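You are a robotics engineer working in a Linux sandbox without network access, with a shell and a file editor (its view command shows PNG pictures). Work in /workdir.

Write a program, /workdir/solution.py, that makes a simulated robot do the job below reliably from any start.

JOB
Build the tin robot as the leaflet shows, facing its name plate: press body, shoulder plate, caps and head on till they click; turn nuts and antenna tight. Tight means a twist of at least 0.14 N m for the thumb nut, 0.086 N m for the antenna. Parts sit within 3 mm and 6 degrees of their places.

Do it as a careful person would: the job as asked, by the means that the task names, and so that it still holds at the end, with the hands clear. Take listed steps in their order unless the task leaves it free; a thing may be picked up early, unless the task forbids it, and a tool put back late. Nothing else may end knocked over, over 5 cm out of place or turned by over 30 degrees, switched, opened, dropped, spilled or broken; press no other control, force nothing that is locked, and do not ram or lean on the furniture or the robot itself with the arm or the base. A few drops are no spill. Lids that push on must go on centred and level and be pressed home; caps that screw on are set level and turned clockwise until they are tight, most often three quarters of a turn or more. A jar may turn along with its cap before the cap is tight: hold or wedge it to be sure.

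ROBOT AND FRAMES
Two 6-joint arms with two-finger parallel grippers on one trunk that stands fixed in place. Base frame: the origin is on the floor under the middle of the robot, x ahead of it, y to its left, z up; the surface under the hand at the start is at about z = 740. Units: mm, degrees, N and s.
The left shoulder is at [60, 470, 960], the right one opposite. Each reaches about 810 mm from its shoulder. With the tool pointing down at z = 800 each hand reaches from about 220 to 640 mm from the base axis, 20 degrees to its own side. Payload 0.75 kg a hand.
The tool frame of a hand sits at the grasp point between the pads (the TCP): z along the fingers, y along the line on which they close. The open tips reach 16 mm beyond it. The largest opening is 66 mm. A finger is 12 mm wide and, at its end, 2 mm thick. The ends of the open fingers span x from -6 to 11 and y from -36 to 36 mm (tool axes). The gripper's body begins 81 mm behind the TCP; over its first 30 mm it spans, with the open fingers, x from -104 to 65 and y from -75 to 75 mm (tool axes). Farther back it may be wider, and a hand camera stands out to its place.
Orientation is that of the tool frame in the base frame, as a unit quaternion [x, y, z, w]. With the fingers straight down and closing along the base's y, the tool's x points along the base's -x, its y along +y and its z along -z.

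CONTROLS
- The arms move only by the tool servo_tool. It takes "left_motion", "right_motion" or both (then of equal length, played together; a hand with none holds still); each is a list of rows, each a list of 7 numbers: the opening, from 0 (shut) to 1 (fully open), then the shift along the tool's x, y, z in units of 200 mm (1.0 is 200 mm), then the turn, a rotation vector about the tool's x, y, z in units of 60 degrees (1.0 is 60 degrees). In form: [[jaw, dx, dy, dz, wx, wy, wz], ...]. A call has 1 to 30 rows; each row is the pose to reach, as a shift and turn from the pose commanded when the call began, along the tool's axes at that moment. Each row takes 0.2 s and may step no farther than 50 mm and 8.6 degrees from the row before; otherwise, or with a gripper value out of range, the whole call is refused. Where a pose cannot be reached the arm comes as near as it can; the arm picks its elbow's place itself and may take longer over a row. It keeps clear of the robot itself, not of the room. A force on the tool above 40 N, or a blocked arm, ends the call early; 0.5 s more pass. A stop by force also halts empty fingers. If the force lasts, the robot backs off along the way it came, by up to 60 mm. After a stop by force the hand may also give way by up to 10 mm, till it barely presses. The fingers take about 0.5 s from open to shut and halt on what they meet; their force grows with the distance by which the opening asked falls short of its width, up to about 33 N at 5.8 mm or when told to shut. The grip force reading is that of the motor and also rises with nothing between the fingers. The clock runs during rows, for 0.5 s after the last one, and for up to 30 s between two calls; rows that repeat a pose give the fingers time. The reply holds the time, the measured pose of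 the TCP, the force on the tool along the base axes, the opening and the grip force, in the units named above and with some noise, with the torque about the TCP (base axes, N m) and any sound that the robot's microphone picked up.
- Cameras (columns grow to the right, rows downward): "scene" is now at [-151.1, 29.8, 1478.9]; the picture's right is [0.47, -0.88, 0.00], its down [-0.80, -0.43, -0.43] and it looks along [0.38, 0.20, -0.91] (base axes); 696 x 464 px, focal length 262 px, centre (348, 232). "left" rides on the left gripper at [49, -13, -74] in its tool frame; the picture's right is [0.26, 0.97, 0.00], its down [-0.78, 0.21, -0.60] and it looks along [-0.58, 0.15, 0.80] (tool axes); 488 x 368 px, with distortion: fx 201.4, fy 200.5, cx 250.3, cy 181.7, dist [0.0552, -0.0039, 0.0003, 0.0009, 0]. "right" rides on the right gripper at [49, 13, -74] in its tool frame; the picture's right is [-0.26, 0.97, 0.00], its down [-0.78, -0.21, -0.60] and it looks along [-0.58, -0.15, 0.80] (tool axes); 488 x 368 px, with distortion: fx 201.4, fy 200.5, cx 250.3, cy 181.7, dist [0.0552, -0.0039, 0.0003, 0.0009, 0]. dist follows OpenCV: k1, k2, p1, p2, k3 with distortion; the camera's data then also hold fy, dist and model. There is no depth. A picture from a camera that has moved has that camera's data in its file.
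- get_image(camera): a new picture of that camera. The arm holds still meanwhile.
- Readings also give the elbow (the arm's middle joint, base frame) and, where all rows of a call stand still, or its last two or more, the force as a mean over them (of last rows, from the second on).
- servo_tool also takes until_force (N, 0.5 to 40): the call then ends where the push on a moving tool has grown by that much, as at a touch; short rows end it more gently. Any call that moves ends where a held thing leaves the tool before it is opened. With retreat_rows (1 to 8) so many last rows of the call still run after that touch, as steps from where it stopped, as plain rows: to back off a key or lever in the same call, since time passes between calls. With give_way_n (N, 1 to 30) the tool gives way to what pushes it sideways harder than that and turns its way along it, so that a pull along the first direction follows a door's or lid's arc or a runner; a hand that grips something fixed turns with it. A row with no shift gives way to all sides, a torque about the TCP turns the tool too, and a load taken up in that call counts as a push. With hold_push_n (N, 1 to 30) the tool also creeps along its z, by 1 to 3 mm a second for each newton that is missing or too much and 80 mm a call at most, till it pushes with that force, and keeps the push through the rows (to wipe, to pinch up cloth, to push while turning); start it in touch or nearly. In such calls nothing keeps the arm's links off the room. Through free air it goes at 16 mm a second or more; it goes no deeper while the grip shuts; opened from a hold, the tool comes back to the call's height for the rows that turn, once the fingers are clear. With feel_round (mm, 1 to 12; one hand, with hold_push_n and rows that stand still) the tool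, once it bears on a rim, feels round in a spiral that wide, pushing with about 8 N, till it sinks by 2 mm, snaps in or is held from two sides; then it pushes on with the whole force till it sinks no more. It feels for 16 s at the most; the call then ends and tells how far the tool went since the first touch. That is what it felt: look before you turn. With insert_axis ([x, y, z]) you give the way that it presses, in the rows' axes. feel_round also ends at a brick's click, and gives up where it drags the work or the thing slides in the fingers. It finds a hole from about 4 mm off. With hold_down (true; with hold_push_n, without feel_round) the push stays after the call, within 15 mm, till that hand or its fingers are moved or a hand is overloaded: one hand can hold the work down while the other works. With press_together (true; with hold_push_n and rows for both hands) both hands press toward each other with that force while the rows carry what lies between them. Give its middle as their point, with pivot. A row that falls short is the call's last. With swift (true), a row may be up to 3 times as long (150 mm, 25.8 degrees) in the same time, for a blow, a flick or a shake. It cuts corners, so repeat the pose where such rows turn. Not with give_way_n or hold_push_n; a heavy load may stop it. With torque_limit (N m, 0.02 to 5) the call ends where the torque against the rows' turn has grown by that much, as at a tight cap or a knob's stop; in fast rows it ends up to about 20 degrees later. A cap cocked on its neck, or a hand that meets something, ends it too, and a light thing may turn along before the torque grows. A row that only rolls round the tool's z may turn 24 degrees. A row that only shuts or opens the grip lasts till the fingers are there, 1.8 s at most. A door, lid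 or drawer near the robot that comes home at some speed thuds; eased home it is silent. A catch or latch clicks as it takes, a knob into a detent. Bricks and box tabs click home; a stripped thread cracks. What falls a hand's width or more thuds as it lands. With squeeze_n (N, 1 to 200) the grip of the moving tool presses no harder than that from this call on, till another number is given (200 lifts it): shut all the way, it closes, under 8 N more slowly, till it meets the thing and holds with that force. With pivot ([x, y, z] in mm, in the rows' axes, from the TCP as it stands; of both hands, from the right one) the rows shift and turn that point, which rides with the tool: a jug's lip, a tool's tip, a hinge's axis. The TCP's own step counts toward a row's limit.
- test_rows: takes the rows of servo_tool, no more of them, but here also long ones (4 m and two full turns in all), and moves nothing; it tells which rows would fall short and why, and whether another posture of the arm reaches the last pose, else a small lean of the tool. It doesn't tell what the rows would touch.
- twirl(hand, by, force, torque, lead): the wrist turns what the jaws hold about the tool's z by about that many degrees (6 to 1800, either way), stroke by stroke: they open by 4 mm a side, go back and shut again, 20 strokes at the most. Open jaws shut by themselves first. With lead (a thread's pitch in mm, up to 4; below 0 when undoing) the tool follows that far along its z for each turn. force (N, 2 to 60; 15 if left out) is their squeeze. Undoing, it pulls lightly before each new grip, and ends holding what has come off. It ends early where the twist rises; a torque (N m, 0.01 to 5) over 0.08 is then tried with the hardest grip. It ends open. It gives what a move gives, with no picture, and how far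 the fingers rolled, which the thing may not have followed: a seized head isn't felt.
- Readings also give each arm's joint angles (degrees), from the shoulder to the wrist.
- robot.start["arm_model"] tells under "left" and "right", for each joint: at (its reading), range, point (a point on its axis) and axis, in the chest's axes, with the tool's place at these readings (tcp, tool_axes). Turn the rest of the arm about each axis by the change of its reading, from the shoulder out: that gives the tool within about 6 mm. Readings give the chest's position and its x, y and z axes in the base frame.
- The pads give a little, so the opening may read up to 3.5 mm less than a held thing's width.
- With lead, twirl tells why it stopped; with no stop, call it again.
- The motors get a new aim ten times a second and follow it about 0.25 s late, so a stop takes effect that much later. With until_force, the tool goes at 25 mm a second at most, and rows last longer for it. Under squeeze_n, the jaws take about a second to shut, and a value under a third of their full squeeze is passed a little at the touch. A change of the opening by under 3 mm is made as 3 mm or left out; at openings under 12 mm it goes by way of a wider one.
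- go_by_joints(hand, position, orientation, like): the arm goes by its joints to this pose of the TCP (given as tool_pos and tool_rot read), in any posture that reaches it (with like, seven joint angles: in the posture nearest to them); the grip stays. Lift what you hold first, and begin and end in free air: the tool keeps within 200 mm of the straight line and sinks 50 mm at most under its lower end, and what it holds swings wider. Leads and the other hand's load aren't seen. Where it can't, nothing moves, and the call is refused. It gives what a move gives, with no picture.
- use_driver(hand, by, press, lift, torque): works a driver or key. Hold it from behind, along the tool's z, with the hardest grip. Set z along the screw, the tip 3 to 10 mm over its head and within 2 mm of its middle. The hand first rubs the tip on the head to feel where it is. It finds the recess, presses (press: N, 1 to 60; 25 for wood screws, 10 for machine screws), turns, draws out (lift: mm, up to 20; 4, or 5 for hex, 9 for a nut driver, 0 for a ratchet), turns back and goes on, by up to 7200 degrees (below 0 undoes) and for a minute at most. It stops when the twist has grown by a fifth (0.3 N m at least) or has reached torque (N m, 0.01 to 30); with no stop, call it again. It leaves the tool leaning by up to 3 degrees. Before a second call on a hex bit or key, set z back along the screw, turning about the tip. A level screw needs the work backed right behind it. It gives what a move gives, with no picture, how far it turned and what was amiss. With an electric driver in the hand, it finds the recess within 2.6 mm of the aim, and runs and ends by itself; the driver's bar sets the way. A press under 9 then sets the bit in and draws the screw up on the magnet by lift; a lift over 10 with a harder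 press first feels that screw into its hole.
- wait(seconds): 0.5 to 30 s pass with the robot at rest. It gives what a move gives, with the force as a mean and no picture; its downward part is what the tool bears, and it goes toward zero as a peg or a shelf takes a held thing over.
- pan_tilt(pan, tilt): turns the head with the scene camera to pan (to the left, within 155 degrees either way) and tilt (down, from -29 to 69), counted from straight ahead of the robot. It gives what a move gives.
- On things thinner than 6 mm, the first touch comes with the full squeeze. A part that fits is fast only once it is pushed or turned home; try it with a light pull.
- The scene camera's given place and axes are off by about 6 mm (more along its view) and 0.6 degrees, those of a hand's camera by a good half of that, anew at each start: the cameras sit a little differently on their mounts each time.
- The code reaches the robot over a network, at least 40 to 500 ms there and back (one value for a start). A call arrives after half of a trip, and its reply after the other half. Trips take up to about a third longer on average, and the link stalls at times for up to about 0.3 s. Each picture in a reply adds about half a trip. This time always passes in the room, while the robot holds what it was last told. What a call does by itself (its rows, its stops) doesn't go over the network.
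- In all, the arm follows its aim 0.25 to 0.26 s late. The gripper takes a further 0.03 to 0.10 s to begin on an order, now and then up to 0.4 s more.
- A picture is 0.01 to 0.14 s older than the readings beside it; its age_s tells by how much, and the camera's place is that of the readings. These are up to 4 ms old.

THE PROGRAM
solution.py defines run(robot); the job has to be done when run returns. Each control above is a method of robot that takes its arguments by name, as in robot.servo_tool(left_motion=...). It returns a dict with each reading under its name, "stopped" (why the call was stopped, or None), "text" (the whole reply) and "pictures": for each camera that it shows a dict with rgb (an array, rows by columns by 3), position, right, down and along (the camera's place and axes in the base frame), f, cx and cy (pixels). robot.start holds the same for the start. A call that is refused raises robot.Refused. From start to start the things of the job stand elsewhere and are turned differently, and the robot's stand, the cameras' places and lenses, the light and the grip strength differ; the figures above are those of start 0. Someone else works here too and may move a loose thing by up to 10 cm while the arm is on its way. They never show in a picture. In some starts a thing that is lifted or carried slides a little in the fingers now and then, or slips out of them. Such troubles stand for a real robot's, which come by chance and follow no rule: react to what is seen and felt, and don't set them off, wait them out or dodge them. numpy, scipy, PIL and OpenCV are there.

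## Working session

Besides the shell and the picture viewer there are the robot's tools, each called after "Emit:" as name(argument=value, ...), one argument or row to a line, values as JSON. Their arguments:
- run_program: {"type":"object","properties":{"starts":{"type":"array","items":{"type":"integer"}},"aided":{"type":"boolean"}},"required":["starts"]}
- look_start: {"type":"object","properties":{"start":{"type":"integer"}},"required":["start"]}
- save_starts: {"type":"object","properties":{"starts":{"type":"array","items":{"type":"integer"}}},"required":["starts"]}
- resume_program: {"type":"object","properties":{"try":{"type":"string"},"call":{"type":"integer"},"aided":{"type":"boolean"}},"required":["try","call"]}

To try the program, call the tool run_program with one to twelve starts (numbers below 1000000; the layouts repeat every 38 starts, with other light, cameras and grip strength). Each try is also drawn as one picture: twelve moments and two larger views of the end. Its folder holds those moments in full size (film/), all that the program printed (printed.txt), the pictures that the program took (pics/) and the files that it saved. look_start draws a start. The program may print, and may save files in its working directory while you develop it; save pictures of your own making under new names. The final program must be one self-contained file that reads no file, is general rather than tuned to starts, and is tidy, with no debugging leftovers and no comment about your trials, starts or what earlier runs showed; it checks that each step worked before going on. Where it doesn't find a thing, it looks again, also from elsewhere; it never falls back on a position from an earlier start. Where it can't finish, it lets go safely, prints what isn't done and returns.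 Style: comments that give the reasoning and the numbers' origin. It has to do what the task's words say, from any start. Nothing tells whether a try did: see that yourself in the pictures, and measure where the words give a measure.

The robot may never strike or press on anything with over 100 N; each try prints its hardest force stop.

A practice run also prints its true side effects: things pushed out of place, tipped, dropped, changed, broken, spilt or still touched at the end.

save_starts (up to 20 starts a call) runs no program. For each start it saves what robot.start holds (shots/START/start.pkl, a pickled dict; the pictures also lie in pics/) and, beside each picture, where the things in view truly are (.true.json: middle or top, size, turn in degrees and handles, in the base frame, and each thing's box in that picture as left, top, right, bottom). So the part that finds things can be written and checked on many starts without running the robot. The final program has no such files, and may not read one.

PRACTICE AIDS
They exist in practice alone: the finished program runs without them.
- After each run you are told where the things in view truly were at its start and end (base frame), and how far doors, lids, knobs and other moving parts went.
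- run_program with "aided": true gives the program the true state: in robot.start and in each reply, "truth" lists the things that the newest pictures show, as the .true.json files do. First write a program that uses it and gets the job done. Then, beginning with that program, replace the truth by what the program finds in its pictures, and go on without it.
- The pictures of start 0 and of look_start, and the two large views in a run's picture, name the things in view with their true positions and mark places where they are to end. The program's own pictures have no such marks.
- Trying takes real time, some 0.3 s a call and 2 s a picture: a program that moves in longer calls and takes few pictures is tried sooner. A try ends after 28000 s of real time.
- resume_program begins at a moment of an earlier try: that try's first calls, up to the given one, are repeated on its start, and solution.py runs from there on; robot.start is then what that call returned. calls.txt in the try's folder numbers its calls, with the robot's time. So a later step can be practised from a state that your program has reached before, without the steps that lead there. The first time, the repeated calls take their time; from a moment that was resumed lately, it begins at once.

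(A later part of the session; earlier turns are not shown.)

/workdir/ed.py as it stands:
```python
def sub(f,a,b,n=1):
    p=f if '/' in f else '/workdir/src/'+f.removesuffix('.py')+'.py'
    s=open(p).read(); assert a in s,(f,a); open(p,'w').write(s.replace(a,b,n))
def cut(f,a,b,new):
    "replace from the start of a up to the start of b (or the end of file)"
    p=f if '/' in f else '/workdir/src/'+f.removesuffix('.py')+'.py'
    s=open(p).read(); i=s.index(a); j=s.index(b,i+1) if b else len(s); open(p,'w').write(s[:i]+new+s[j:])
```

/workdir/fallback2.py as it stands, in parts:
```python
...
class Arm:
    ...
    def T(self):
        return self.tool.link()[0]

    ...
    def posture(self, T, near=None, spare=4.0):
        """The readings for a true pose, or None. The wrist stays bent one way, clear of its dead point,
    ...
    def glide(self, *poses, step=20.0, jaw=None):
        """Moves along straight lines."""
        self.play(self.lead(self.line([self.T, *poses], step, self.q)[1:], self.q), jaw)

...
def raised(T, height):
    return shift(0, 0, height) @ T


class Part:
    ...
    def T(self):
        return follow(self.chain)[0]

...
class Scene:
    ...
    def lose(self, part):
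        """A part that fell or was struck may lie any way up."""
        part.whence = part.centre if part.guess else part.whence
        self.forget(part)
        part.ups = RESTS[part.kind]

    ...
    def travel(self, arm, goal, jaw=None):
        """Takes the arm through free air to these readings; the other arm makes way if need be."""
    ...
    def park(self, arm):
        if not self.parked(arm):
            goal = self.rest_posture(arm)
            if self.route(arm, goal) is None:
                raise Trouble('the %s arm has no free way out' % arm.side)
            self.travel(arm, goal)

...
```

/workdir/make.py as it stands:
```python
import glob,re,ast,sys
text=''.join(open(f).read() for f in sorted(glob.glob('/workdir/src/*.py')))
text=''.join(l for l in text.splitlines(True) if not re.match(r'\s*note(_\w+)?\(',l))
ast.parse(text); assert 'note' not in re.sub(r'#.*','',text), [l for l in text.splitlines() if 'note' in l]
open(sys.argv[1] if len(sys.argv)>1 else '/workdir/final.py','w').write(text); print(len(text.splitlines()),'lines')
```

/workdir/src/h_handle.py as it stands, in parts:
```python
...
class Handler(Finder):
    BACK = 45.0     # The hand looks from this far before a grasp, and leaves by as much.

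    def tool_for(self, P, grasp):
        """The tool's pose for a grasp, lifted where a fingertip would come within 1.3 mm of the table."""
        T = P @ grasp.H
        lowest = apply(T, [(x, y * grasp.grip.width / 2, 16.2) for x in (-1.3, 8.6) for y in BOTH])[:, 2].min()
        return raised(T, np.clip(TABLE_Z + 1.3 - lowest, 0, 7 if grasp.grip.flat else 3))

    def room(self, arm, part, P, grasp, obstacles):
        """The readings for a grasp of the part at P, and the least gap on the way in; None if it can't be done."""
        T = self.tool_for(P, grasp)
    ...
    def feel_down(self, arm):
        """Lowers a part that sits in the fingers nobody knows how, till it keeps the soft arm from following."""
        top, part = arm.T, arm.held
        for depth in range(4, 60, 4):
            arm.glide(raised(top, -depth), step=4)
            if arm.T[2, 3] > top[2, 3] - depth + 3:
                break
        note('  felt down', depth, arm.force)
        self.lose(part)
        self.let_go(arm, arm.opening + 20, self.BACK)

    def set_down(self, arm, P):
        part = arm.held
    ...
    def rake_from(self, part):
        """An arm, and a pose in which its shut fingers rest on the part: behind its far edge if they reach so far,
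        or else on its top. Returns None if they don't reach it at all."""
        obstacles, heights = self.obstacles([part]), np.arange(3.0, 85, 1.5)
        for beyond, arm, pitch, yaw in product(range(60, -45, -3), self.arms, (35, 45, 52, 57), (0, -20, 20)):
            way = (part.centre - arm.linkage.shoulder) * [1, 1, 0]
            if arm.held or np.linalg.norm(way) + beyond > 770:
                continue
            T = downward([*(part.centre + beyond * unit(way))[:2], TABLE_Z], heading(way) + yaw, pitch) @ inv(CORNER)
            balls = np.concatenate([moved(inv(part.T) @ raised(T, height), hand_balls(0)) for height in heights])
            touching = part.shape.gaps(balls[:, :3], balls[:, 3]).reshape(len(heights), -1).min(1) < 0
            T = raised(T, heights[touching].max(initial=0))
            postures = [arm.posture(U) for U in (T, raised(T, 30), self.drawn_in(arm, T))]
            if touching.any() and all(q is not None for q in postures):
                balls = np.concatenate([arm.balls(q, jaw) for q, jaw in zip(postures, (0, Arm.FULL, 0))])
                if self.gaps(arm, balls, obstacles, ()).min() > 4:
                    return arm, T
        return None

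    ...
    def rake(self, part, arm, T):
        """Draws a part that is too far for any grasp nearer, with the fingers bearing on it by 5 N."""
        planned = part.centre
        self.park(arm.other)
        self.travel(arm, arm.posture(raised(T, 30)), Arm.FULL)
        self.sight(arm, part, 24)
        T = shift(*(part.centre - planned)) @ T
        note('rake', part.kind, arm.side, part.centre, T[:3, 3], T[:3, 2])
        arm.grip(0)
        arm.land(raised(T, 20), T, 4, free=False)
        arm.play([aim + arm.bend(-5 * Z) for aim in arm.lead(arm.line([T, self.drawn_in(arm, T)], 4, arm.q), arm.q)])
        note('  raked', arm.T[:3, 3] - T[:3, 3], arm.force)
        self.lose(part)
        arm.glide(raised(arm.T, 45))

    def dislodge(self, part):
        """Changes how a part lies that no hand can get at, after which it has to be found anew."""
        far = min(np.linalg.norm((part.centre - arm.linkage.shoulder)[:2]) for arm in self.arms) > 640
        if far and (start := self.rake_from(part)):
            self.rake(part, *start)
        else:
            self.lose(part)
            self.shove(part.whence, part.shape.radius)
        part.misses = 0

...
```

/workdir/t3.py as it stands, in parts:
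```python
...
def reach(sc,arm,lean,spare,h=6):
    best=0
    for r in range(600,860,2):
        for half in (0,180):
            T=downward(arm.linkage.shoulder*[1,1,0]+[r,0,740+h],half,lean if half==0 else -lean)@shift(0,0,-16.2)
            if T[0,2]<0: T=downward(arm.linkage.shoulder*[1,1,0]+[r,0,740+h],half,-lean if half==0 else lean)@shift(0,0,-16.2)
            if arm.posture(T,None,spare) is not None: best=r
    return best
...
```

Emit:
run_program(
  starts=[4263,4268,4274,4258],
  aided=true,
)

```text
start 4263: the program ran to its end; ended at 250 s after 110 calls; force stops 0; side effects: none; picture: runs/079_start4263/film.png
truly, at the start (base frame, mm): robot stand middle [494.0, 29.0, 790.0], turned -95.0 degrees; robot foot middle [645.0, 115.0, 748.0], turned -168.0 degrees; robot leg middle [591.0, 557.0, 763.0], turned 84.0 degrees; robot foot middle [475.0, 275.0, 748.0], turned 143.0 degrees; robot leg middle [306.0, 232.0, 763.0], turned -13.0 degrees; hip plate middle [377.0, 465.0, 745.0], turned 167.0 degrees; spring motor middle [415.0, 152.0, 757.0], turned 80.0 degrees; chest panel middle [646.0, 368.0, 761.0], turned -97.0 degrees; winding key middle [638.0, 295.0, 763.0], turned -97.0 degrees; robot arm middle [618.0, -103.0, 748.0], turned 89.0 degrees; robot arm middle [539.0, -406.0, 748.0], turned 145.0 degrees; neck ring middle [332.0, 22.0, 745.0], turned 103.0 degrees; crown disc middle [499.0, -123.0, 745.0], turned -106.0 degrees; thumb nut middle [625.0, 37.0, 747.0], turned 141.0 degrees; thumb nut middle [502.0, 147.0, 747.0], turned 96.0 degrees; robot body middle [510.0, 410.0, 768.0], turned 3.0 degrees
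truly, at the end (base frame, mm): robot stand middle [494.0, 29.0, 790.0], turned -95.0 degrees; robot foot middle [606.0, 136.0, 748.0], turned -165.0 degrees; robot foot middle [475.0, 275.0, 748.0], turned 143.0 degrees; robot leg middle [306.0, 232.0, 763.0], turned -13.0 degrees; hip plate middle [377.0, 465.0, 745.0], turned 167.0 degrees; spring motor middle [415.0, 152.0, 757.0], turned 80.0 degrees; winding key middle [638.0, 295.0, 763.0], turned -97.0 degrees; robot arm middle [618.0, -103.0, 748.0], turned 89.0 degrees; robot arm middle [539.0, -406.0, 748.0], turned 145.0 degrees; neck ring middle [332.0, 22.0, 745.0], turned 103.0 degrees; crown disc middle [499.0, -123.0, 745.0], turned -106.0 degrees; thumb nut middle [594.0, 61.0, 747.0], turned 143.0 degrees; thumb nut middle [502.0, 147.0, 747.0], turned 96.0 degrees; robot body middle [510.0, 410.0, 768.0], turned 3.0 degrees; shoulder plate middle [408.0, -139.0, 758.0], turned -81.0 degrees; shoulder cap middle [615.0, -183.0, 747.0], turned -66.0 degrees

start 4268: the program ran to its end; ended at 166 s after 103 calls; force stops 0; side effects: none; picture: runs/079_start4268/film.png
truly, at the start (base frame, mm): robot stand middle [420.0, -56.0, 790.0], turned -54.0 degrees; robot foot middle [580.0, 170.0, 748.0], turned -20.0 degrees; robot leg middle [635.0, 473.0, 763.0], turned 151.0 degrees; robot foot middle [342.0, 334.0, 748.0], turned -8.0 degrees; robot leg middle [603.0, 69.0, 763.0], turned 25.0 degrees; hip plate middle [414.0, 322.0, 745.0], turned -82.0 degrees; spring motor middle [325.0, 459.0, 757.0], turned -171.0 degrees; chest panel middle [602.0, 336.0, 761.0], turned -81.0 degrees; winding key middle [614.0, 263.0, 763.0], turned -81.0 degrees; robot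 arm middle [611.0, -18.0, 748.0], turned -166.0 degrees; robot arm middle [681.0, -218.0, 748.0], turned 136.0 degrees; neck ring middle [509.0, -265.0, 745.0], turned -66.0 degrees; crown disc middle [505.0, 156.0, 745.0], turned 159.0 degrees; thumb nut middle [511.0, 80.0, 747.0], turned 173.0 degrees; robot body middle [333.0, 555.0, 768.0], turned -151.0 degrees; shoulder plate middle [345.0, 178.0, 758.0], turned -52.0 degrees
truly, at the end (base frame, mm): robot stand middle [420.0, -56.0, 790.0], turned -54.0 degrees; robot foot middle [580.0, 170.0, 748.0], turned -20.0 degrees; robot leg middle [635.0, 473.0, 763.0], turned 151.0 degrees; robot foot middle [342.0, 334.0, 748.0], turned -8.0 degrees; robot leg middle [572.0, 91.0, 763.0], turned 24.0 degrees; hip plate middle [414.0, 322.0, 745.0], turned -82.0 degrees; spring motor middle [325.0, 459.0, 757.0], turned -171.0 degrees; chest panel middle [602.0, 336.0, 761.0], turned -81.0 degrees; winding key middle [614.0, 263.0, 763.0], turned -81.0 degrees; robot arm middle [579.0, -49.0, 748.0], turned -168.0 degrees; robot arm middle [662.0, -224.0, 748.0], turned 142.0 degrees; neck ring middle [509.0, -265.0, 745.0], turned -66.0 degrees; crown disc middle [505.0, 156.0, 745.0], turned 159.0 degrees; thumb nut middle [511.0, 80.0, 747.0], turned 173.0 degrees; robot body middle [333.0, 555.0, 768.0], turned -151.0 degrees; shoulder plate middle [345.0, 178.0, 758.0], turned -52.0 degrees

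start 4274: the program ran to its end; ended at 104 s after 62 calls; force stops 0; side effects: none; picture: runs/079_start4274/film.png
truly, at the start (base frame, mm): robot stand middle [561.0, 66.0, 790.0], turned -83.0 degrees; robot foot middle [339.0, 163.0, 748.0], turned 14.0 degrees; robot leg middle [453.0, 372.0, 763.0], turned 165.0 degrees; robot foot middle [393.0, 393.0, 748.0], turned -156.0 degrees; robot leg middle [453.0, 230.0, 763.0], turned 172.0 degrees; hip plate middle [539.0, 425.0, 745.0], turned -144.0 degrees; spring motor middle [436.0, 69.0, 757.0], turned 96.0 degrees; chest panel middle [603.0, 296.0, 761.0], turned -91.0 degrees; winding key middle [603.0, 222.0, 763.0], turned -91.0 degrees; robot arm middle [507.0, -244.0, 748.0], turned 67.0 degrees; robot arm middle [392.0, -400.0, 748.0], turned 170.0 degrees; neck ring middle [603.0, -193.0, 745.0], turned 179.0 degrees; crown disc middle [598.0, -353.0, 745.0], turned -173.0 degrees; thumb nut middle [404.0, 249.0, 747.0], turned -171.0 degrees; thumb nut middle [526.0, 286.0, 747.0], turned -38.0 degrees; robot body middle [461.0, -104.0, 768.0], turned -33.0 degrees
truly, at the end (base frame, mm): robot stand middle [561.0, 66.0, 790.0], turned -83.0 degrees; robot foot middle [339.0, 163.0, 748.0], turned 14.0 degrees; robot leg middle [453.0, 372.0, 763.0], turned 165.0 degrees; robot foot middle [393.0, 393.0, 748.0], turned -156.0 degrees; robot leg middle [453.0, 230.0, 763.0], turned 172.0 degrees; hip plate middle [539.0, 425.0, 745.0], turned -144.0 degrees; spring motor middle [436.0, 69.0, 757.0], turned 96.0 degrees; chest panel middle [603.0, 296.0, 761.0], turned -91.0 degrees; winding key middle [603.0, 222.0, 763.0], turned -91.0 degrees; robot arm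 middle [507.0, -244.0, 748.0], turned 67.0 degrees; robot arm middle [392.0, -400.0, 748.0], turned 170.0 degrees; neck ring middle [603.0, -193.0, 745.0], turned 179.0 degrees; crown disc middle [598.0, -353.0, 745.0], turned -173.0 degrees; thumb nut middle [404.0, 249.0, 747.0], turned -171.0 degrees; thumb nut middle [526.0, 286.0, 747.0], turned -38.0 degrees; robot body middle [461.0, -104.0, 768.0], turned -33.0 degrees

start 4258: the program ran to its end; ended at 156 s after 96 calls; force stops 0; side effects: none; picture: runs/079_start4258/film.png
truly, at the start (base frame, mm): robot stand middle [475.0, 29.0, 790.0], turned -95.0 degrees; robot foot middle [522.0, 264.0, 748.0], turned -156.0 degrees; robot leg middle [671.0, 47.0, 763.0], turned -9.0 degrees; robot foot middle [592.0, 347.0, 748.0], turned -48.0 degrees; robot leg middle [516.0, 180.0, 763.0], turned -92.0 degrees; hip plate middle [430.0, 351.0, 745.0], turned -161.0 degrees; spring motor middle [699.0, 303.0, 757.0], turned 168.0 degrees; chest panel middle [605.0, 250.0, 761.0], turned -82.0 degrees; winding key middle [615.0, 177.0, 763.0], turned -82.0 degrees; robot arm middle [568.0, -372.0, 748.0], turned 58.0 degrees; robot arm middle [396.0, -356.0, 748.0], turned -167.0 degrees; neck ring middle [363.0, 76.0, 745.0], turned -170.0 degrees; crown disc middle [485.0, -180.0, 745.0], turned -145.0 degrees; thumb nut middle [605.0, -55.0, 747.0], turned -95.0 degrees; thumb nut middle [333.0, 11.0, 747.0], turned -154.0 degrees; robot body middle [599.0, 529.0, 768.0], turned 73.0 degrees
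truly, at the end (base frame, mm): robot stand middle [475.0, 29.0, 790.0], turned -95.0 degrees; robot foot middle [522.0, 264.0, 748.0], turned -156.0 degrees; robot leg middle [635.0, 77.0, 763.0], turned -16.0 degrees; robot foot middle [592.0, 347.0, 748.0], turned -48.0 degrees; robot leg middle [516.0, 180.0, 763.0], turned -92.0 degrees; hip plate middle [430.0, 351.0, 745.0], turned -161.0 degrees; spring motor middle [699.0, 303.0, 757.0], turned 168.0 degrees; chest panel middle [605.0, 250.0, 761.0], turned -82.0 degrees; winding key middle [615.0, 177.0, 763.0], turned -82.0 degrees; robot arm middle [568.0, -372.0, 748.0], turned 58.0 degrees; robot arm middle [396.0, -356.0, 748.0], turned -167.0 degrees; neck ring middle [363.0, 76.0, 745.0], turned -170.0 degrees; crown disc middle [485.0, -180.0, 745.0], turned -145.0 degrees; thumb nut middle [572.0, -84.0, 747.0], turned -99.0 degrees; thumb nut middle [333.0, 11.0, 747.0], turned -154.0 degrees; robot body middle [599.0, 529.0, 768.0], turned 73.0 degrees
```

```bash
cd /workdir && cp final.py solution.py; grep -h "RESULT\|raked\|stopped\|thud" runs/079_start*/out.txt | sed 's/np.float64//g; s/array//g; s/  */ /g' | cut -c1-130
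```

```text
55 raked [-34.85 24.66 0.86] [ 8.7 -5.5 -2.1]
64 RESULT leg (742, ([-0., -0., 1.])) -> (694, ([-0., 0., 1.]), True)
70 raked [-37.94 -19.09 1.39] [ 9.1 3.1 -3.1]
81 RESULT cap (699, ([ 0., -0., 1.])) -> (661, ([0., 0., 1.]), True)
86 raked [-35.06 -24.62 0.92] [ 8.3 4.9 -3.6]
96 RESULT nut (685, ([0., 0., 1.])) -> (641, ([0., 0., 1.]), True)
70 raked [-34.25 -25.11 2.68] [ 9.3 5.7 -1.9]
80 RESULT head (731, ([0., 1., 0.])) -> (731, ([ 0., 1., -0.]), True)
86 raked [-33.2 25.15 4.28] [ 7.4 -4.1 -3.3]
95 RESULT nut (710, ([0., 0., 1.])) -> (670, ([ 0., -0., 1.]), True)
100 raked [-37.07 21.99 0.07] [ 8.3 -2.1 -4.3]
110 RESULT foot (681, ([-0., -0., 1.])) -> (638, ([-0., -0., 1.]), True)
55 raked [-31.89 -28.06 2.99] [ 6.9 5.8 -2.7]
65 RESULT arm (720, ([-0., 0., 1.])) -> (676, ([-0., 0., 1.]), True)
71 raked [-35.19 26.65 -1.37] [ 7.5 -6.8 -3.9]
81 RESULT leg (681, ([-0., 0., 1.])) -> (643, ([-0., -0., 1.]), True)
87 raked [-40.44 -17.9 -2.04] [ 6.8 3.3 -3.1]
103 RESULT arm (679, ([-0., 0., 1.])) -> (659, ([-0., 0., -1.]), True)
53 raked [-41.55 -16.21 -2.42] [ 8.2 2.6 -3.1]
62 RESULT antenna (700, ([-0. , 1. , -0.1])) -> (666, ([-0. , 1. , -0.1]), True)
```

```bash
cd /workdir && python - <<'EOF'
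from ed import *
sub('src/h_handle.py','''        planned = part.centre
        self.park(arm.other)
        self.travel(arm, arm.posture(raised(T, 30)), Arm.FULL)
''','''        planned, up = part.centre, part.T[2, :3]
        self.park(arm.other)
        self.travel(arm, arm.posture(raised(T, 30)), Arm.FULL)
''')
sub('src/h_handle.py','''        self.lose(part)
        arm.glide(raised(arm.T, 45))
''','''        self.lose(part)
        part.ups = [rest for rest in part.ups if rest @ up > -0.5]      # It may have tipped, but not turned over.
        arm.glide(raised(arm.T, 45))
''')
sub('src/h_handle.py','''            if arm.held or np.linalg.norm(way) + beyond > 770:
''','''            if arm.held or np.linalg.norm(way) + beyond > self.UTMOST:
''')
sub('src/h_handle.py','''        far = min(np.linalg.norm((part.centre - arm.linkage.shoulder)[:2]) for arm in self.arms) > 640
''','''        far = min(np.linalg.norm((part.centre - arm.linkage.shoulder)[:2]) for arm in self.arms) > self.FAR
''')
sub('src/h_handle.py','''    BACK = 45.0     # The hand looks from this far before a grasp, and leaves by as much.
''','''    BACK = 45.0     # The hand looks from this far before a grasp, and leaves by as much.
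    FAR, UTMOST = 640, 770      # From the shoulder, along the table: beyond the one a hand has to lean; the other ends its reach.
''')
EOF
grep -n "self.sought = \|for part in self.sought" -A1 src/g_find.py; grep -n "^RESTS\|^HALF_TURNS" -A6 src/b_parts.py | cut -c1-170
```

```text
477:        self.sought = self.missing()
478:        for part in self.sought:
479-            self.lose(part)
105:HALF_TURNS = {'body': (X, Y, Z), 'head': (Z,), 'crown': (Y,)}
106-# The body's grille and keyhole, and the head's eyes: place, width, height, and a contrast in log R/B to the tin
107-# round about that is half way between that of plain tin with a glint and that of the patch seen at 75 degrees.
108-PATCHES = {'body': [(shift(0, -28, 14) @ FRONT, 40, 12, 0.11), (shift(40, 3.8, 47.5) @ RIGHT, 13, 13, 0.23)],
109-           'head': [(shift(0, -22, 24) @ FRONT, 34, 12, 0.28)]}
110-SWINGING = ('head', 'arm')      # Their square holes leave them some 5 degrees of play each way.
111-# The directions of each part that can be upward as it lies on the table, first the one in which such a kit is
--
114:RESTS = {'stand': [Z], 'rack': [Z], 'foot': [Z, -Z, X, -X], 'leg': [Z, Y], 'hip': [Z, -Z], 'nut': [Z, Y],
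115-         'body': [Y, Z, -Y, -Z, X, -X], 'motor': [Z, Y, -Y, X, -X, -Z], 'panel': [-Y, Y, Z],
116-         'shoulder': [Z], 'arm': [Z, -Z] + [unit((s, -0.044, 0)) for s in BOTH],
117-         'cap': [Z, Y, -Z], 'ring': [Z, Y], 'crown': [Z, -Z, Y],
118-         'head': [Y, -Y, Z, X, -X] + [unit(up) for s in BOTH for up in ((0, s, -1.02), (s, 0, -1.19))],
119-         'antenna': [turn(X, -8)[:3, 1], Z], 'key': [Y, turn(Y, 19)[:3, 2]]}
120-
```

```bash
cd /workdir && python make.py && python -m py_compile final.py && cp final.py solution.py && sed -n '/def rake_from/,/def loose/p' final.py | head -60 | tail -32
```

```text
3255 lines
                    return arm, T
        return None

    def drawn_in(self, arm, T):
        """Where a raking hand ends: 45 mm nearer, and steeper, which keeps the wrist clear of its dead point."""
        return shift(*(45 * unit((arm.linkage.shoulder - T[:3, 3]) * [1, 1, 0]))) @ T @ CORNER @ turn(Y, 10) @ inv(CORNER)

    def rake(self, part, arm, T):
        """Draws a part that is too far for any grasp nearer, with the fingers bearing on it by 5 N."""
        planned, up = part.centre, part.T[2, :3]
        self.park(arm.other)
        self.travel(arm, arm.posture(raised(T, 30)), Arm.FULL)
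        self.sight(arm, part, 24)
        T = shift(*(part.centre - planned)) @ T
        arm.grip(0)
        arm.land(raised(T, 20), T, 4, free=False)
        arm.play([aim + arm.bend(-5 * Z) for aim in arm.lead(arm.line([T, self.drawn_in(arm, T)], 4, arm.q), arm.q)])
        self.lose(part)
        part.ups = [rest for rest in part.ups if rest @ up > -0.5]      # It may have tipped, but not turned over.
        arm.glide(raised(arm.T, 45))

    def dislodge(self, part):
        """Changes how a part lies that no hand can get at, after which it has to be found anew."""
        far = min(np.linalg.norm((part.centre - arm.linkage.shoulder)[:2]) for arm in self.arms) > self.FAR
        if far and (start := self.rake_from(part)):
            self.rake(part, *start)
        else:
            self.lose(part)
            self.shove(part.whence, part.shape.radius)
        part.misses = 0

    def loose(self):
```

Emit:
run_program(
  starts=[208,210,211,212,213,214],
  aided=false,
)

```text
start 208: the program ran to its end; ended at 1729 s after 1017 calls; force stops 0; side effects: none; picture: runs/080_start208/film.png
truly, at the start (base frame, mm): robot stand middle [561.0, 66.0, 790.0], turned -83.0 degrees; robot foot middle [339.0, 163.0, 748.0], turned 14.0 degrees; robot leg middle [453.0, 372.0, 763.0], turned 165.0 degrees; robot foot middle [393.0, 393.0, 748.0], turned -156.0 degrees; robot leg middle [453.0, 230.0, 763.0], turned 172.0 degrees; hip plate middle [539.0, 425.0, 745.0], turned -144.0 degrees; spring motor middle [436.0, 69.0, 757.0], turned 96.0 degrees; chest panel middle [603.0, 296.0, 761.0], turned -91.0 degrees; winding key middle [603.0, 222.0, 763.0], turned -91.0 degrees; robot arm middle [507.0, -244.0, 748.0], turned 67.0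 degrees; robot arm middle [392.0, -400.0, 748.0], turned 170.0 degrees; neck ring middle [603.0, -193.0, 745.0], turned 179.0 degrees; crown disc middle [598.0, -353.0, 745.0], turned -173.0 degrees; thumb nut middle [404.0, 249.0, 747.0], turned -171.0 degrees; thumb nut middle [526.0, 286.0, 747.0], turned -38.0 degrees; robot body middle [461.0, -104.0, 768.0], turned -33.0 degrees
truly, at the end (base frame, mm): robot stand middle [382.0, 226.0, 790.0], turned -27.0 degrees; robot foot middle [399.0, 211.0, 764.0], turned -26.0 degrees; robot leg middle [365.0, 241.0, 795.0], turned 117.0 degrees; robot foot middle [360.0, 231.0, 764.0], turned -26.0 degrees; robot leg middle [405.0, 221.0, 795.0], turned 117.0 degrees; hip plate middle [384.0, 231.0, 823.0], turned 153.0 degrees; chest panel middle [374.0, 212.0, 869.0], turned -27.0 degrees; winding key middle [418.0, 218.0, 869.0], turned -28.0 degrees; robot arm middle [324.0, 224.0, 909.0], turned -27.0 degrees; robot arm middle [415.0, 178.0, 909.0], turned -27.0 degrees; neck ring middle [385.0, 231.0, 906.0], turned -177.0 degrees; crown disc middle [385.0, 232.0, 955.0], turned -111.0 degrees; robot body middle [384.0, 231.0, 859.0], turned -27.0 degrees; shoulder plate middle [384.0, 231.0, 907.0], turned -27.0 degrees; shoulder cap middle [430.0, 208.0, 925.0], turned -120.0 degrees; shoulder cap middle [339.0, 254.0, 925.0], turned 103.0 degrees
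Trouble: the left arm was stopped: stopped in row 4 (left hand): the held thing left the tool; the commanded pose is now the measured one.
The robot is built.

start 210: the program ran to its end; ended at 1914 s after 1141 calls; force stops 0; side effects: none; picture: runs/080_start210/film.png
truly, at the start (base frame, mm): robot stand middle [520.0, 102.0, 790.0], turned -174.0 degrees; robot foot middle [495.0, 226.0, 748.0], turned 100.0 degrees; robot leg middle [455.0, 345.0, 763.0], turned -71.0 degrees; robot foot middle [372.0, 328.0, 748.0], turned -116.0 degrees; robot leg middle [432.0, 192.0, 763.0], turned -77.0 degrees; hip plate middle [389.0, 630.0, 745.0], turned -157.0 degrees; spring motor middle [348.0, 243.0, 757.0], turned 78.0 degrees; chest panel middle [560.0, 387.0, 761.0], turned -90.0 degrees; winding key middle [560.0, 313.0, 763.0], turned -90.0 degrees; robot arm middle [533.0, -177.0, 748.0], turned -61.0 degrees; robot arm middle [388.0, -244.0, 748.0], turned 171.0 degrees; neck ring middle [460.0, -73.0, 745.0], turned 103.0 degrees; crown disc middle [314.0, 102.0, 745.0], turned 48.0 degrees; thumb nut middle [427.0, 235.0, 747.0], turned 111.0 degrees; thumb nut middle [273.0, 324.0, 747.0], turned 11.0 degrees; robot body middle [317.0, 438.0, 768.0], turned 9.0 degrees
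truly, at the end (base frame, mm): robot stand middle [431.0, 161.0, 790.0], turned 149.0 degrees; robot foot middle [415.0, 177.0, 764.0], turned 149.0 degrees; robot leg middle [409.0, 167.0, 795.0], turned -176.0 degrees; robot foot middle [452.0, 154.0, 764.0], turned 149.0 degrees; robot leg middle [446.0, 144.0, 795.0], turned -167.0 degrees; hip plate middle [428.0, 156.0, 823.0], turned 149.0 degrees; winding key middle [396.0, 172.0, 869.0], turned 148.0 degrees; robot arm middle [401.0, 211.0, 909.0], turned 149.0 degrees; robot arm middle [489.0, 158.0, 909.0], turned -31.0 degrees; neck ring middle [428.0, 156.0, 906.0], turned 70.0 degrees; crown disc middle [428.0, 157.0, 955.0], turned 32.0 degrees; robot body middle [428.0, 156.0, 859.0], turned 149.0 degrees; shoulder plate middle [428.0, 156.0, 907.0], turned 149.0 degrees; shoulder cap middle [471.0, 129.0, 925.0], turned -50.0 degrees; shoulder cap middle [384.0, 182.0, 925.0], turned 118.0 degrees; robot head middle [428.0, 156.0, 940.0], turned 150.0 degrees
Trouble: the left arm was stopped: stopped in row 9 (left hand): the held thing left the tool; the commanded pose is now the measured one.
Trouble: the left arm was stopped: stopped in row 7 (left hand): the held thing left the tool; the commanded pose is now the measured one.
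Trouble: the left arm was stopped: stopped in row 4 (left hand): the held thing left the tool; the commanded pose is now the measured one.
Trouble: the left arm was stopped: stopped in row 3 (left hand): the held thing left the tool; the commanded pose is now the measured one.
Trouble: the arm stops 24 mm short of its place.
Trouble: the arm has fallen off.
Trouble: the left arm was stopped: stopped in row 5 (left hand): the held thing left the tool; the commanded pose is now the measured one.
The robot is built.

start 211: the program ran to its end; ended at 1710 s after 954 calls; force stops 0; side effects: none; picture: runs/080_start211/film.png
truly, at the start (base frame, mm): robot stand middle [514.0, 200.0, 790.0], turned -90.0 degrees; robot foot middle [566.0, 84.0, 748.0], turned -6.0 degrees; robot leg middle [317.0, 620.0, 763.0], turned -53.0 degrees; robot foot middle [408.0, 166.0, 748.0], turned 34.0 degrees; robot leg middle [304.0, 259.0, 763.0], turned 33.0 degrees; hip plate middle [491.0, 389.0, 745.0], turned -102.0 degrees; spring motor middle [399.0, 357.0, 757.0], turned 102.0 degrees; chest panel middle [644.0, 391.0, 761.0], turned -94.0 degrees; winding key middle [639.0, 317.0, 763.0], turned -94.0 degrees; robot arm middle [481.0, -275.0, 748.0], turned -167.0 degrees; robot arm middle [633.0, -14.0, 748.0], turned 168.0 degrees; neck ring middle [651.0, 85.0, 745.0], turned -113.0 degrees; crown disc middle [398.0, -202.0, 745.0], turned 121.0 degrees; thumb nut middle [362.0, 279.0, 747.0], turned -97.0 degrees; robot body middle [501.0, 640.0, 768.0], turned -41.0 degrees; shoulder plate middle [338.0, 50.0, 758.0], turned -88.0 degrees
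truly, at the end (base frame, mm): robot stand middle [446.0, 200.0, 790.0], turned -130.0 degrees; robot foot middle [428.0, 187.0, 764.0], turned -130.0 degrees; robot leg middle [465.0, 213.0, 795.0], turned 180.0 degrees; robot foot middle [456.0, 220.0, 764.0], turned -130.0 degrees; robot leg middle [437.0, 180.0, 795.0], turned -34.0 degrees; hip plate middle [451.0, 197.0, 823.0], turned 50.0 degrees; chest panel middle [435.0, 211.0, 869.0], turned -130.0 degrees; winding key middle [431.0, 167.0, 869.0], turned -130.0 degrees; robot arm middle [393.0, 180.0, 909.0], turned -131.0 degrees; robot arm middle [459.0, 257.0, 909.0], turned -130.0 degrees; neck ring middle [452.0, 196.0, 906.0], turned 89.0 degrees; crown disc middle [450.0, 196.0, 955.0], turned 128.0 degrees; robot body middle [451.0, 197.0, 859.0], turned -130.0 degrees; shoulder plate middle [451.0, 197.0, 907.0], turned 50.0 degrees; shoulder cap middle [418.0, 158.0, 925.0], turned 38.0 degrees; robot head middle [451.0, 197.0, 940.0], turned -129.0 degrees
Trouble: the foot is not where it was.
Trouble: a straight move is out of reach of the right arm.
Trouble: a straight move is out of reach of the right arm.
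The robot is built.

start 212: the program ran to its end; ended at 1884 s after 1028 calls; force stops 0; side effects: none; picture: runs/080_start212/film.png
truly, at the start (base frame, mm): robot stand middle [471.0, 55.0, 790.0], turned -21.0 degrees; robot foot middle [328.0, 340.0, 748.0], turned -76.0 degrees; robot leg middle [603.0, 12.0, 763.0], turned 16.0 degrees; robot foot middle [329.0, 2.0, 748.0], turned -18.0 degrees; robot leg middle [483.0, 348.0, 763.0], turned 9.0 degrees; hip plate middle [429.0, 196.0, 745.0], turned 57.0 degrees; spring motor middle [331.0, 416.0, 757.0], turned -90.0 degrees; chest panel middle [550.0, 290.0, 761.0], turned -90.0 degrees; winding key middle [550.0, 216.0, 763.0], turned -90.0 degrees; robot arm middle [427.0, -409.0, 748.0], turned -169.0 degrees; robot arm middle [398.0, -282.0, 748.0], turned 62.0 degrees; neck ring middle [519.0, -402.0, 745.0], turned 126.0 degrees; crown disc middle [301.0, -242.0, 745.0], turned -175.0 degrees; thumb nut middle [523.0, -69.0, 747.0], turned -57.0 degrees; thumb nut middle [565.0, -121.0, 747.0], turned 80.0 degrees; robot body middle [444.0, 449.0, 768.0], turned 8.0 degrees
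truly, at the end (base frame, mm): robot stand middle [351.0, 210.0, 790.0], turned -36.0 degrees; robot foot middle [330.0, 218.0, 764.0], turned -36.0 degrees; robot leg middle [372.0, 202.0, 795.0], turned -122.0 degrees; robot foot middle [365.0, 193.0, 764.0], turned -36.0 degrees; robot leg middle [337.0, 228.0, 795.0], turned -44.0 degrees; hip plate middle [354.0, 216.0, 823.0], turned 144.0 degrees; chest panel middle [341.0, 199.0, 869.0], turned -37.0 degrees; winding key middle [385.0, 197.0, 869.0], turned -36.0 degrees; robot arm middle [375.0, 158.0, 909.0], turned -36.0 degrees; robot arm middle [293.0, 219.0, 909.0], turned -36.0 degrees; neck ring middle [355.0, 215.0, 906.0], turned 103.0 degrees; crown disc middle [355.0, 216.0, 954.0], turned -167.0 degrees; robot body middle [354.0, 216.0, 859.0], turned -37.0 degrees; shoulder plate middle [354.0, 216.0, 907.0], turned -36.0 degrees; shoulder cap middle [313.0, 246.0, 925.0], turned 86.0 degrees; shoulder cap middle [395.0, 185.0, 925.0], turned -176.0 degrees
Trouble: the foot is not where it was.
The robot is built.

start 213: the program ran to its end; ended at 1833 s after 984 calls; force stops 0; side effects: none; picture: runs/080_start213/film.png
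truly, at the start (base frame, mm): robot stand middle [342.0, 64.0, 790.0], turned -101.0 degrees; robot foot middle [351.0, 484.0, 748.0], turned -158.0 degrees; robot leg middle [500.0, 12.0, 763.0], turned 171.0 degrees; robot foot middle [365.0, 259.0, 748.0], turned -180.0 degrees; robot leg middle [266.0, 409.0, 763.0], turned -63.0 degrees; hip plate middle [488.0, 80.0, 745.0], turned -175.0 degrees; spring motor middle [483.0, 240.0, 757.0], turned 176.0 degrees; chest panel middle [576.0, 359.0, 761.0], turned -91.0 degrees; winding key middle [574.0, 285.0, 763.0], turned -91.0 degrees; robot arm middle [384.0, -318.0, 748.0], turned 9.0 degrees; robot arm middle [495.0, -81.0, 748.0], turned 41.0 degrees; neck ring middle [485.0, 176.0, 745.0], turned -55.0 degrees; crown disc middle [293.0, -193.0, 745.0], turned -75.0 degrees; thumb nut middle [466.0, 554.0, 747.0], turned 58.0 degrees; thumb nut middle [416.0, 549.0, 747.0], turned -44.0 degrees; robot body middle [446.0, 419.0, 768.0], turned -40.0 degrees
truly, at the end (base frame, mm): robot stand middle [372.0, 225.0, 790.0], turned -90.0 degrees; robot foot middle [367.0, 246.0, 764.0], turned -89.0 degrees; robot leg middle [378.0, 202.0, 795.0], turned 125.0 degrees; robot foot middle [367.0, 202.0, 764.0], turned -89.0 degrees; robot leg middle [378.0, 247.0, 795.0], turned -138.0 degrees; hip plate middle [378.0, 224.0, 823.0], turned 90.0 degrees; chest panel middle [357.0, 225.0, 869.0], turned -90.0 degrees; winding key middle [381.0, 188.0, 869.0], turned -90.0 degrees; robot arm middle [345.0, 172.0, 909.0], turned -89.0 degrees; robot arm middle [344.0, 275.0, 909.0], turned -90.0 degrees; neck ring middle [378.0, 224.0, 906.0], turned -116.0 degrees; crown disc middle [378.0, 224.0,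 955.0], turned -89.0 degrees; robot body middle [378.0, 224.0, 859.0], turned -90.0 degrees; shoulder plate middle [378.0, 224.0, 907.0], turned -90.0 degrees; shoulder cap middle [377.0, 275.0, 925.0], turned 4.0 degrees; shoulder cap middle [378.0, 173.0, 925.0], turned 85.0 degrees
  return _methods._mean(a, axis=axis, dtype=dtype,
  ret = um.true_divide(
Trouble: the left arm was stopped: stopped in row 5 (left hand): the held thing left the tool; the commanded pose is now the measured one.
The robot is built.

start 214: the program ran to its end; ended at 1920 s after 1021 calls; force stops 0; side effects: none; picture: runs/080_start214/film.png
truly, at the start (base frame, mm): robot stand middle [437.0, -43.0, 790.0], turned -85.0 degrees; robot foot middle [268.0, 236.0, 748.0], turned -90.0 degrees; robot leg middle [332.0, -172.0, 763.0], turned 94.0 degrees; robot foot middle [526.0, 82.0, 748.0], turned 139.0 degrees; robot leg middle [546.0, 303.0, 763.0], turned -180.0 degrees; hip plate middle [381.0, 482.0, 745.0], turned -68.0 degrees; spring motor middle [346.0, 180.0, 757.0], turned -159.0 degrees; chest panel middle [453.0, 261.0, 761.0], turned -74.0 degrees; winding key middle [473.0, 190.0, 763.0], turned -74.0 degrees; robot arm middle [350.0, -523.0, 748.0], turned 48.0 degrees; robot arm middle [478.0, -464.0, 748.0], turned -21.0 degrees; neck ring middle [555.0, -346.0, 745.0], turned 11.0 degrees; crown disc middle [281.0, 108.0, 745.0], turned -150.0 degrees; thumb nut middle [420.0, 112.0, 747.0], turned -142.0 degrees; thumb nut middle [537.0, 16.0, 747.0], turned -174.0 degrees; robot body middle [345.0, 314.0, 768.0], turned 17.0 degrees
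truly, at the end (base frame, mm): robot stand middle [353.0, 160.0, 790.0], turned -56.0 degrees; robot foot middle [336.0, 175.0, 764.0], turned -56.0 degrees; robot leg middle [371.0, 145.0, 795.0], turned 69.0 degrees; robot foot middle [360.0, 139.0, 764.0], turned -56.0 degrees; robot leg middle [345.0, 181.0, 795.0], turned 115.0 degrees; hip plate middle [358.0, 163.0, 823.0], turned -56.0 degrees; chest panel middle [340.0, 152.0, 869.0], turned -56.0 degrees; winding key middle [382.0, 135.0, 869.0], turned -56.0 degrees; robot arm middle [359.0, 102.0, 909.0], turned -56.0 degrees; robot arm middle [301.0, 187.0, 909.0], turned -56.0 degrees; neck ring middle [358.0, 163.0, 906.0], turned 62.0 degrees; crown disc middle [358.0, 163.0, 955.0], turned 175.0 degrees; robot body middle [358.0, 163.0, 859.0], turned -56.0 degrees; shoulder plate middle [358.0, 163.0, 907.0], turned 124.0 degrees; shoulder cap middle [329.0, 205.0, 925.0], turned -106.0 degrees; shoulder cap middle [386.0, 121.0, 925.0], turned 135.0 degrees
The robot is built.
```

```bash
cd /workdir && ls && cat endview.py && ls -d */ | head -50
```

```text
__pycache__
dev.py
devsol.py
devsol2.py
dimfit.py
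dims.pkl
dr.py
dry.py
e1.py
e10.py
e11.py
e12.py
e2.py
e3.py
e4.py
e5.py
e6.py
e7.py
e8.py
e9.py
ed.py
endview.py
ev.py
ev074.png
ev075.png
f.sh
fallback1.py
fallback2.py
fin.py
final.py
hv.py
lay
lay2
lib0.py
make.py
models.py
mont.py
o.sh
o1.txt
o2.txt
old
out.txt
p1.txt
p2.txt
pert.py
pics
raketest.py
rebuild.py
res_0.pkl
res_2.pkl
resume.py
rp.py
runs
shots
show.py
sm.sh
solution.py
src
src_bak1
src_bak10
src_bak11
src_bak12
src_bak13
src_bak2
src_bak3
src_bak4
src_bak5
src_bak6
src_bak7
src_bak8
src_bak9
start0
stocksol.py
t.py
t1.py
t10.py
t11.pkl
t11.py
t12.py
t13.py
t2.py
t3.py
t4.py
t5.py
t6.py
t7.py
t8.py
t9.py
tint_0.pkl
tint_1.pkl
tint_2.pkl
tint_3.pkl
topview.py
tr.py
v
v1.png
xp.py
import sys,glob,re,os,json
import numpy as np
from PIL import Image,ImageDraw
out=sys.argv[1]; rows=[]
for d in sys.argv[2:]:
    pics=sorted(glob.glob(f'runs/{d}/pics/*.png'),key=lambda p:int(os.path.basename(p).split('_')[0]))
    pics=[p for p in pics if 'scene' not in p][-9:]
    ims=[]
    for p in pics:
        im=Image.open(p).convert('RGB'); a=np.asarray(im).astype(int)
        blue=(a[...,2]>a[...,0]+35)&(a[...,2]>a[...,1]+15)
        if blue.sum()<30: cx,cy=244,184
        else:
            ys,xs=np.nonzero(blue); cx,cy=int(np.median(xs)),int(np.median(ys))
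        c=im.crop((cx-85,cy-105,cx+85,cy+105)).resize((212,262),Image.LANCZOS)
        ImageDraw.Draw(c).text((2,2),d[-3:]+' '+os.path.basename(p)[:-4],fill=(255,255,0))
        ims.append(c)
    rows.append(ims)
W=Image.new('RGB',(212*9,262*len(rows)))
for j,r in enumerate(rows):
    for i,c in enumerate(r): W.paste(c,(212*i,262*j))
W.save(out)
__pycache__/
lay/
lay2/
old/
pics/
runs/
shots/
src/
src_bak1/
src_bak10/
src_bak11/
src_bak12/
src_bak13/
src_bak2/
src_bak3/
src_bak4/
src_bak5/
src_bak6/
src_bak7/
src_bak8/
src_bak9/
start0/
v/
```

```bash
cd /workdir && ls runs | tail -12 && python endview.py ev080.png 080_start208 080_start210 080_start211 080_start212 080_start213 080_start214 && ls runs/080_start210 && cat runs/080_start210/printed.txt
```

```text
078_start4268
078_start4274
079_start4258
079_start4263
079_start4268
079_start4274
080_start208
080_start210
080_start211
080_start212
080_start213
080_start214
calls.txt
film
film.png
pics
printed.txt
solution.py
Trouble: the left arm was stopped: stopped in row 9 (left hand): the held thing left the tool; the commanded pose is now the measured one.
Trouble: the left arm was stopped: stopped in row 7 (left hand): the held thing left the tool; the commanded pose is now the measured one.
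Trouble: the left arm was stopped: stopped in row 4 (left hand): the held thing left the tool; the commanded pose is now the measured one.
Trouble: the left arm was stopped: stopped in row 3 (left hand): the held thing left the tool; the commanded pose is now the measured one.
Trouble: the arm stops 24 mm short of its place.
Trouble: the arm has fallen off.
Trouble: the left arm was stopped: stopped in row 5 (left hand): the held thing left the tool; the commanded pose is now the measured one.
The robot is built.
```

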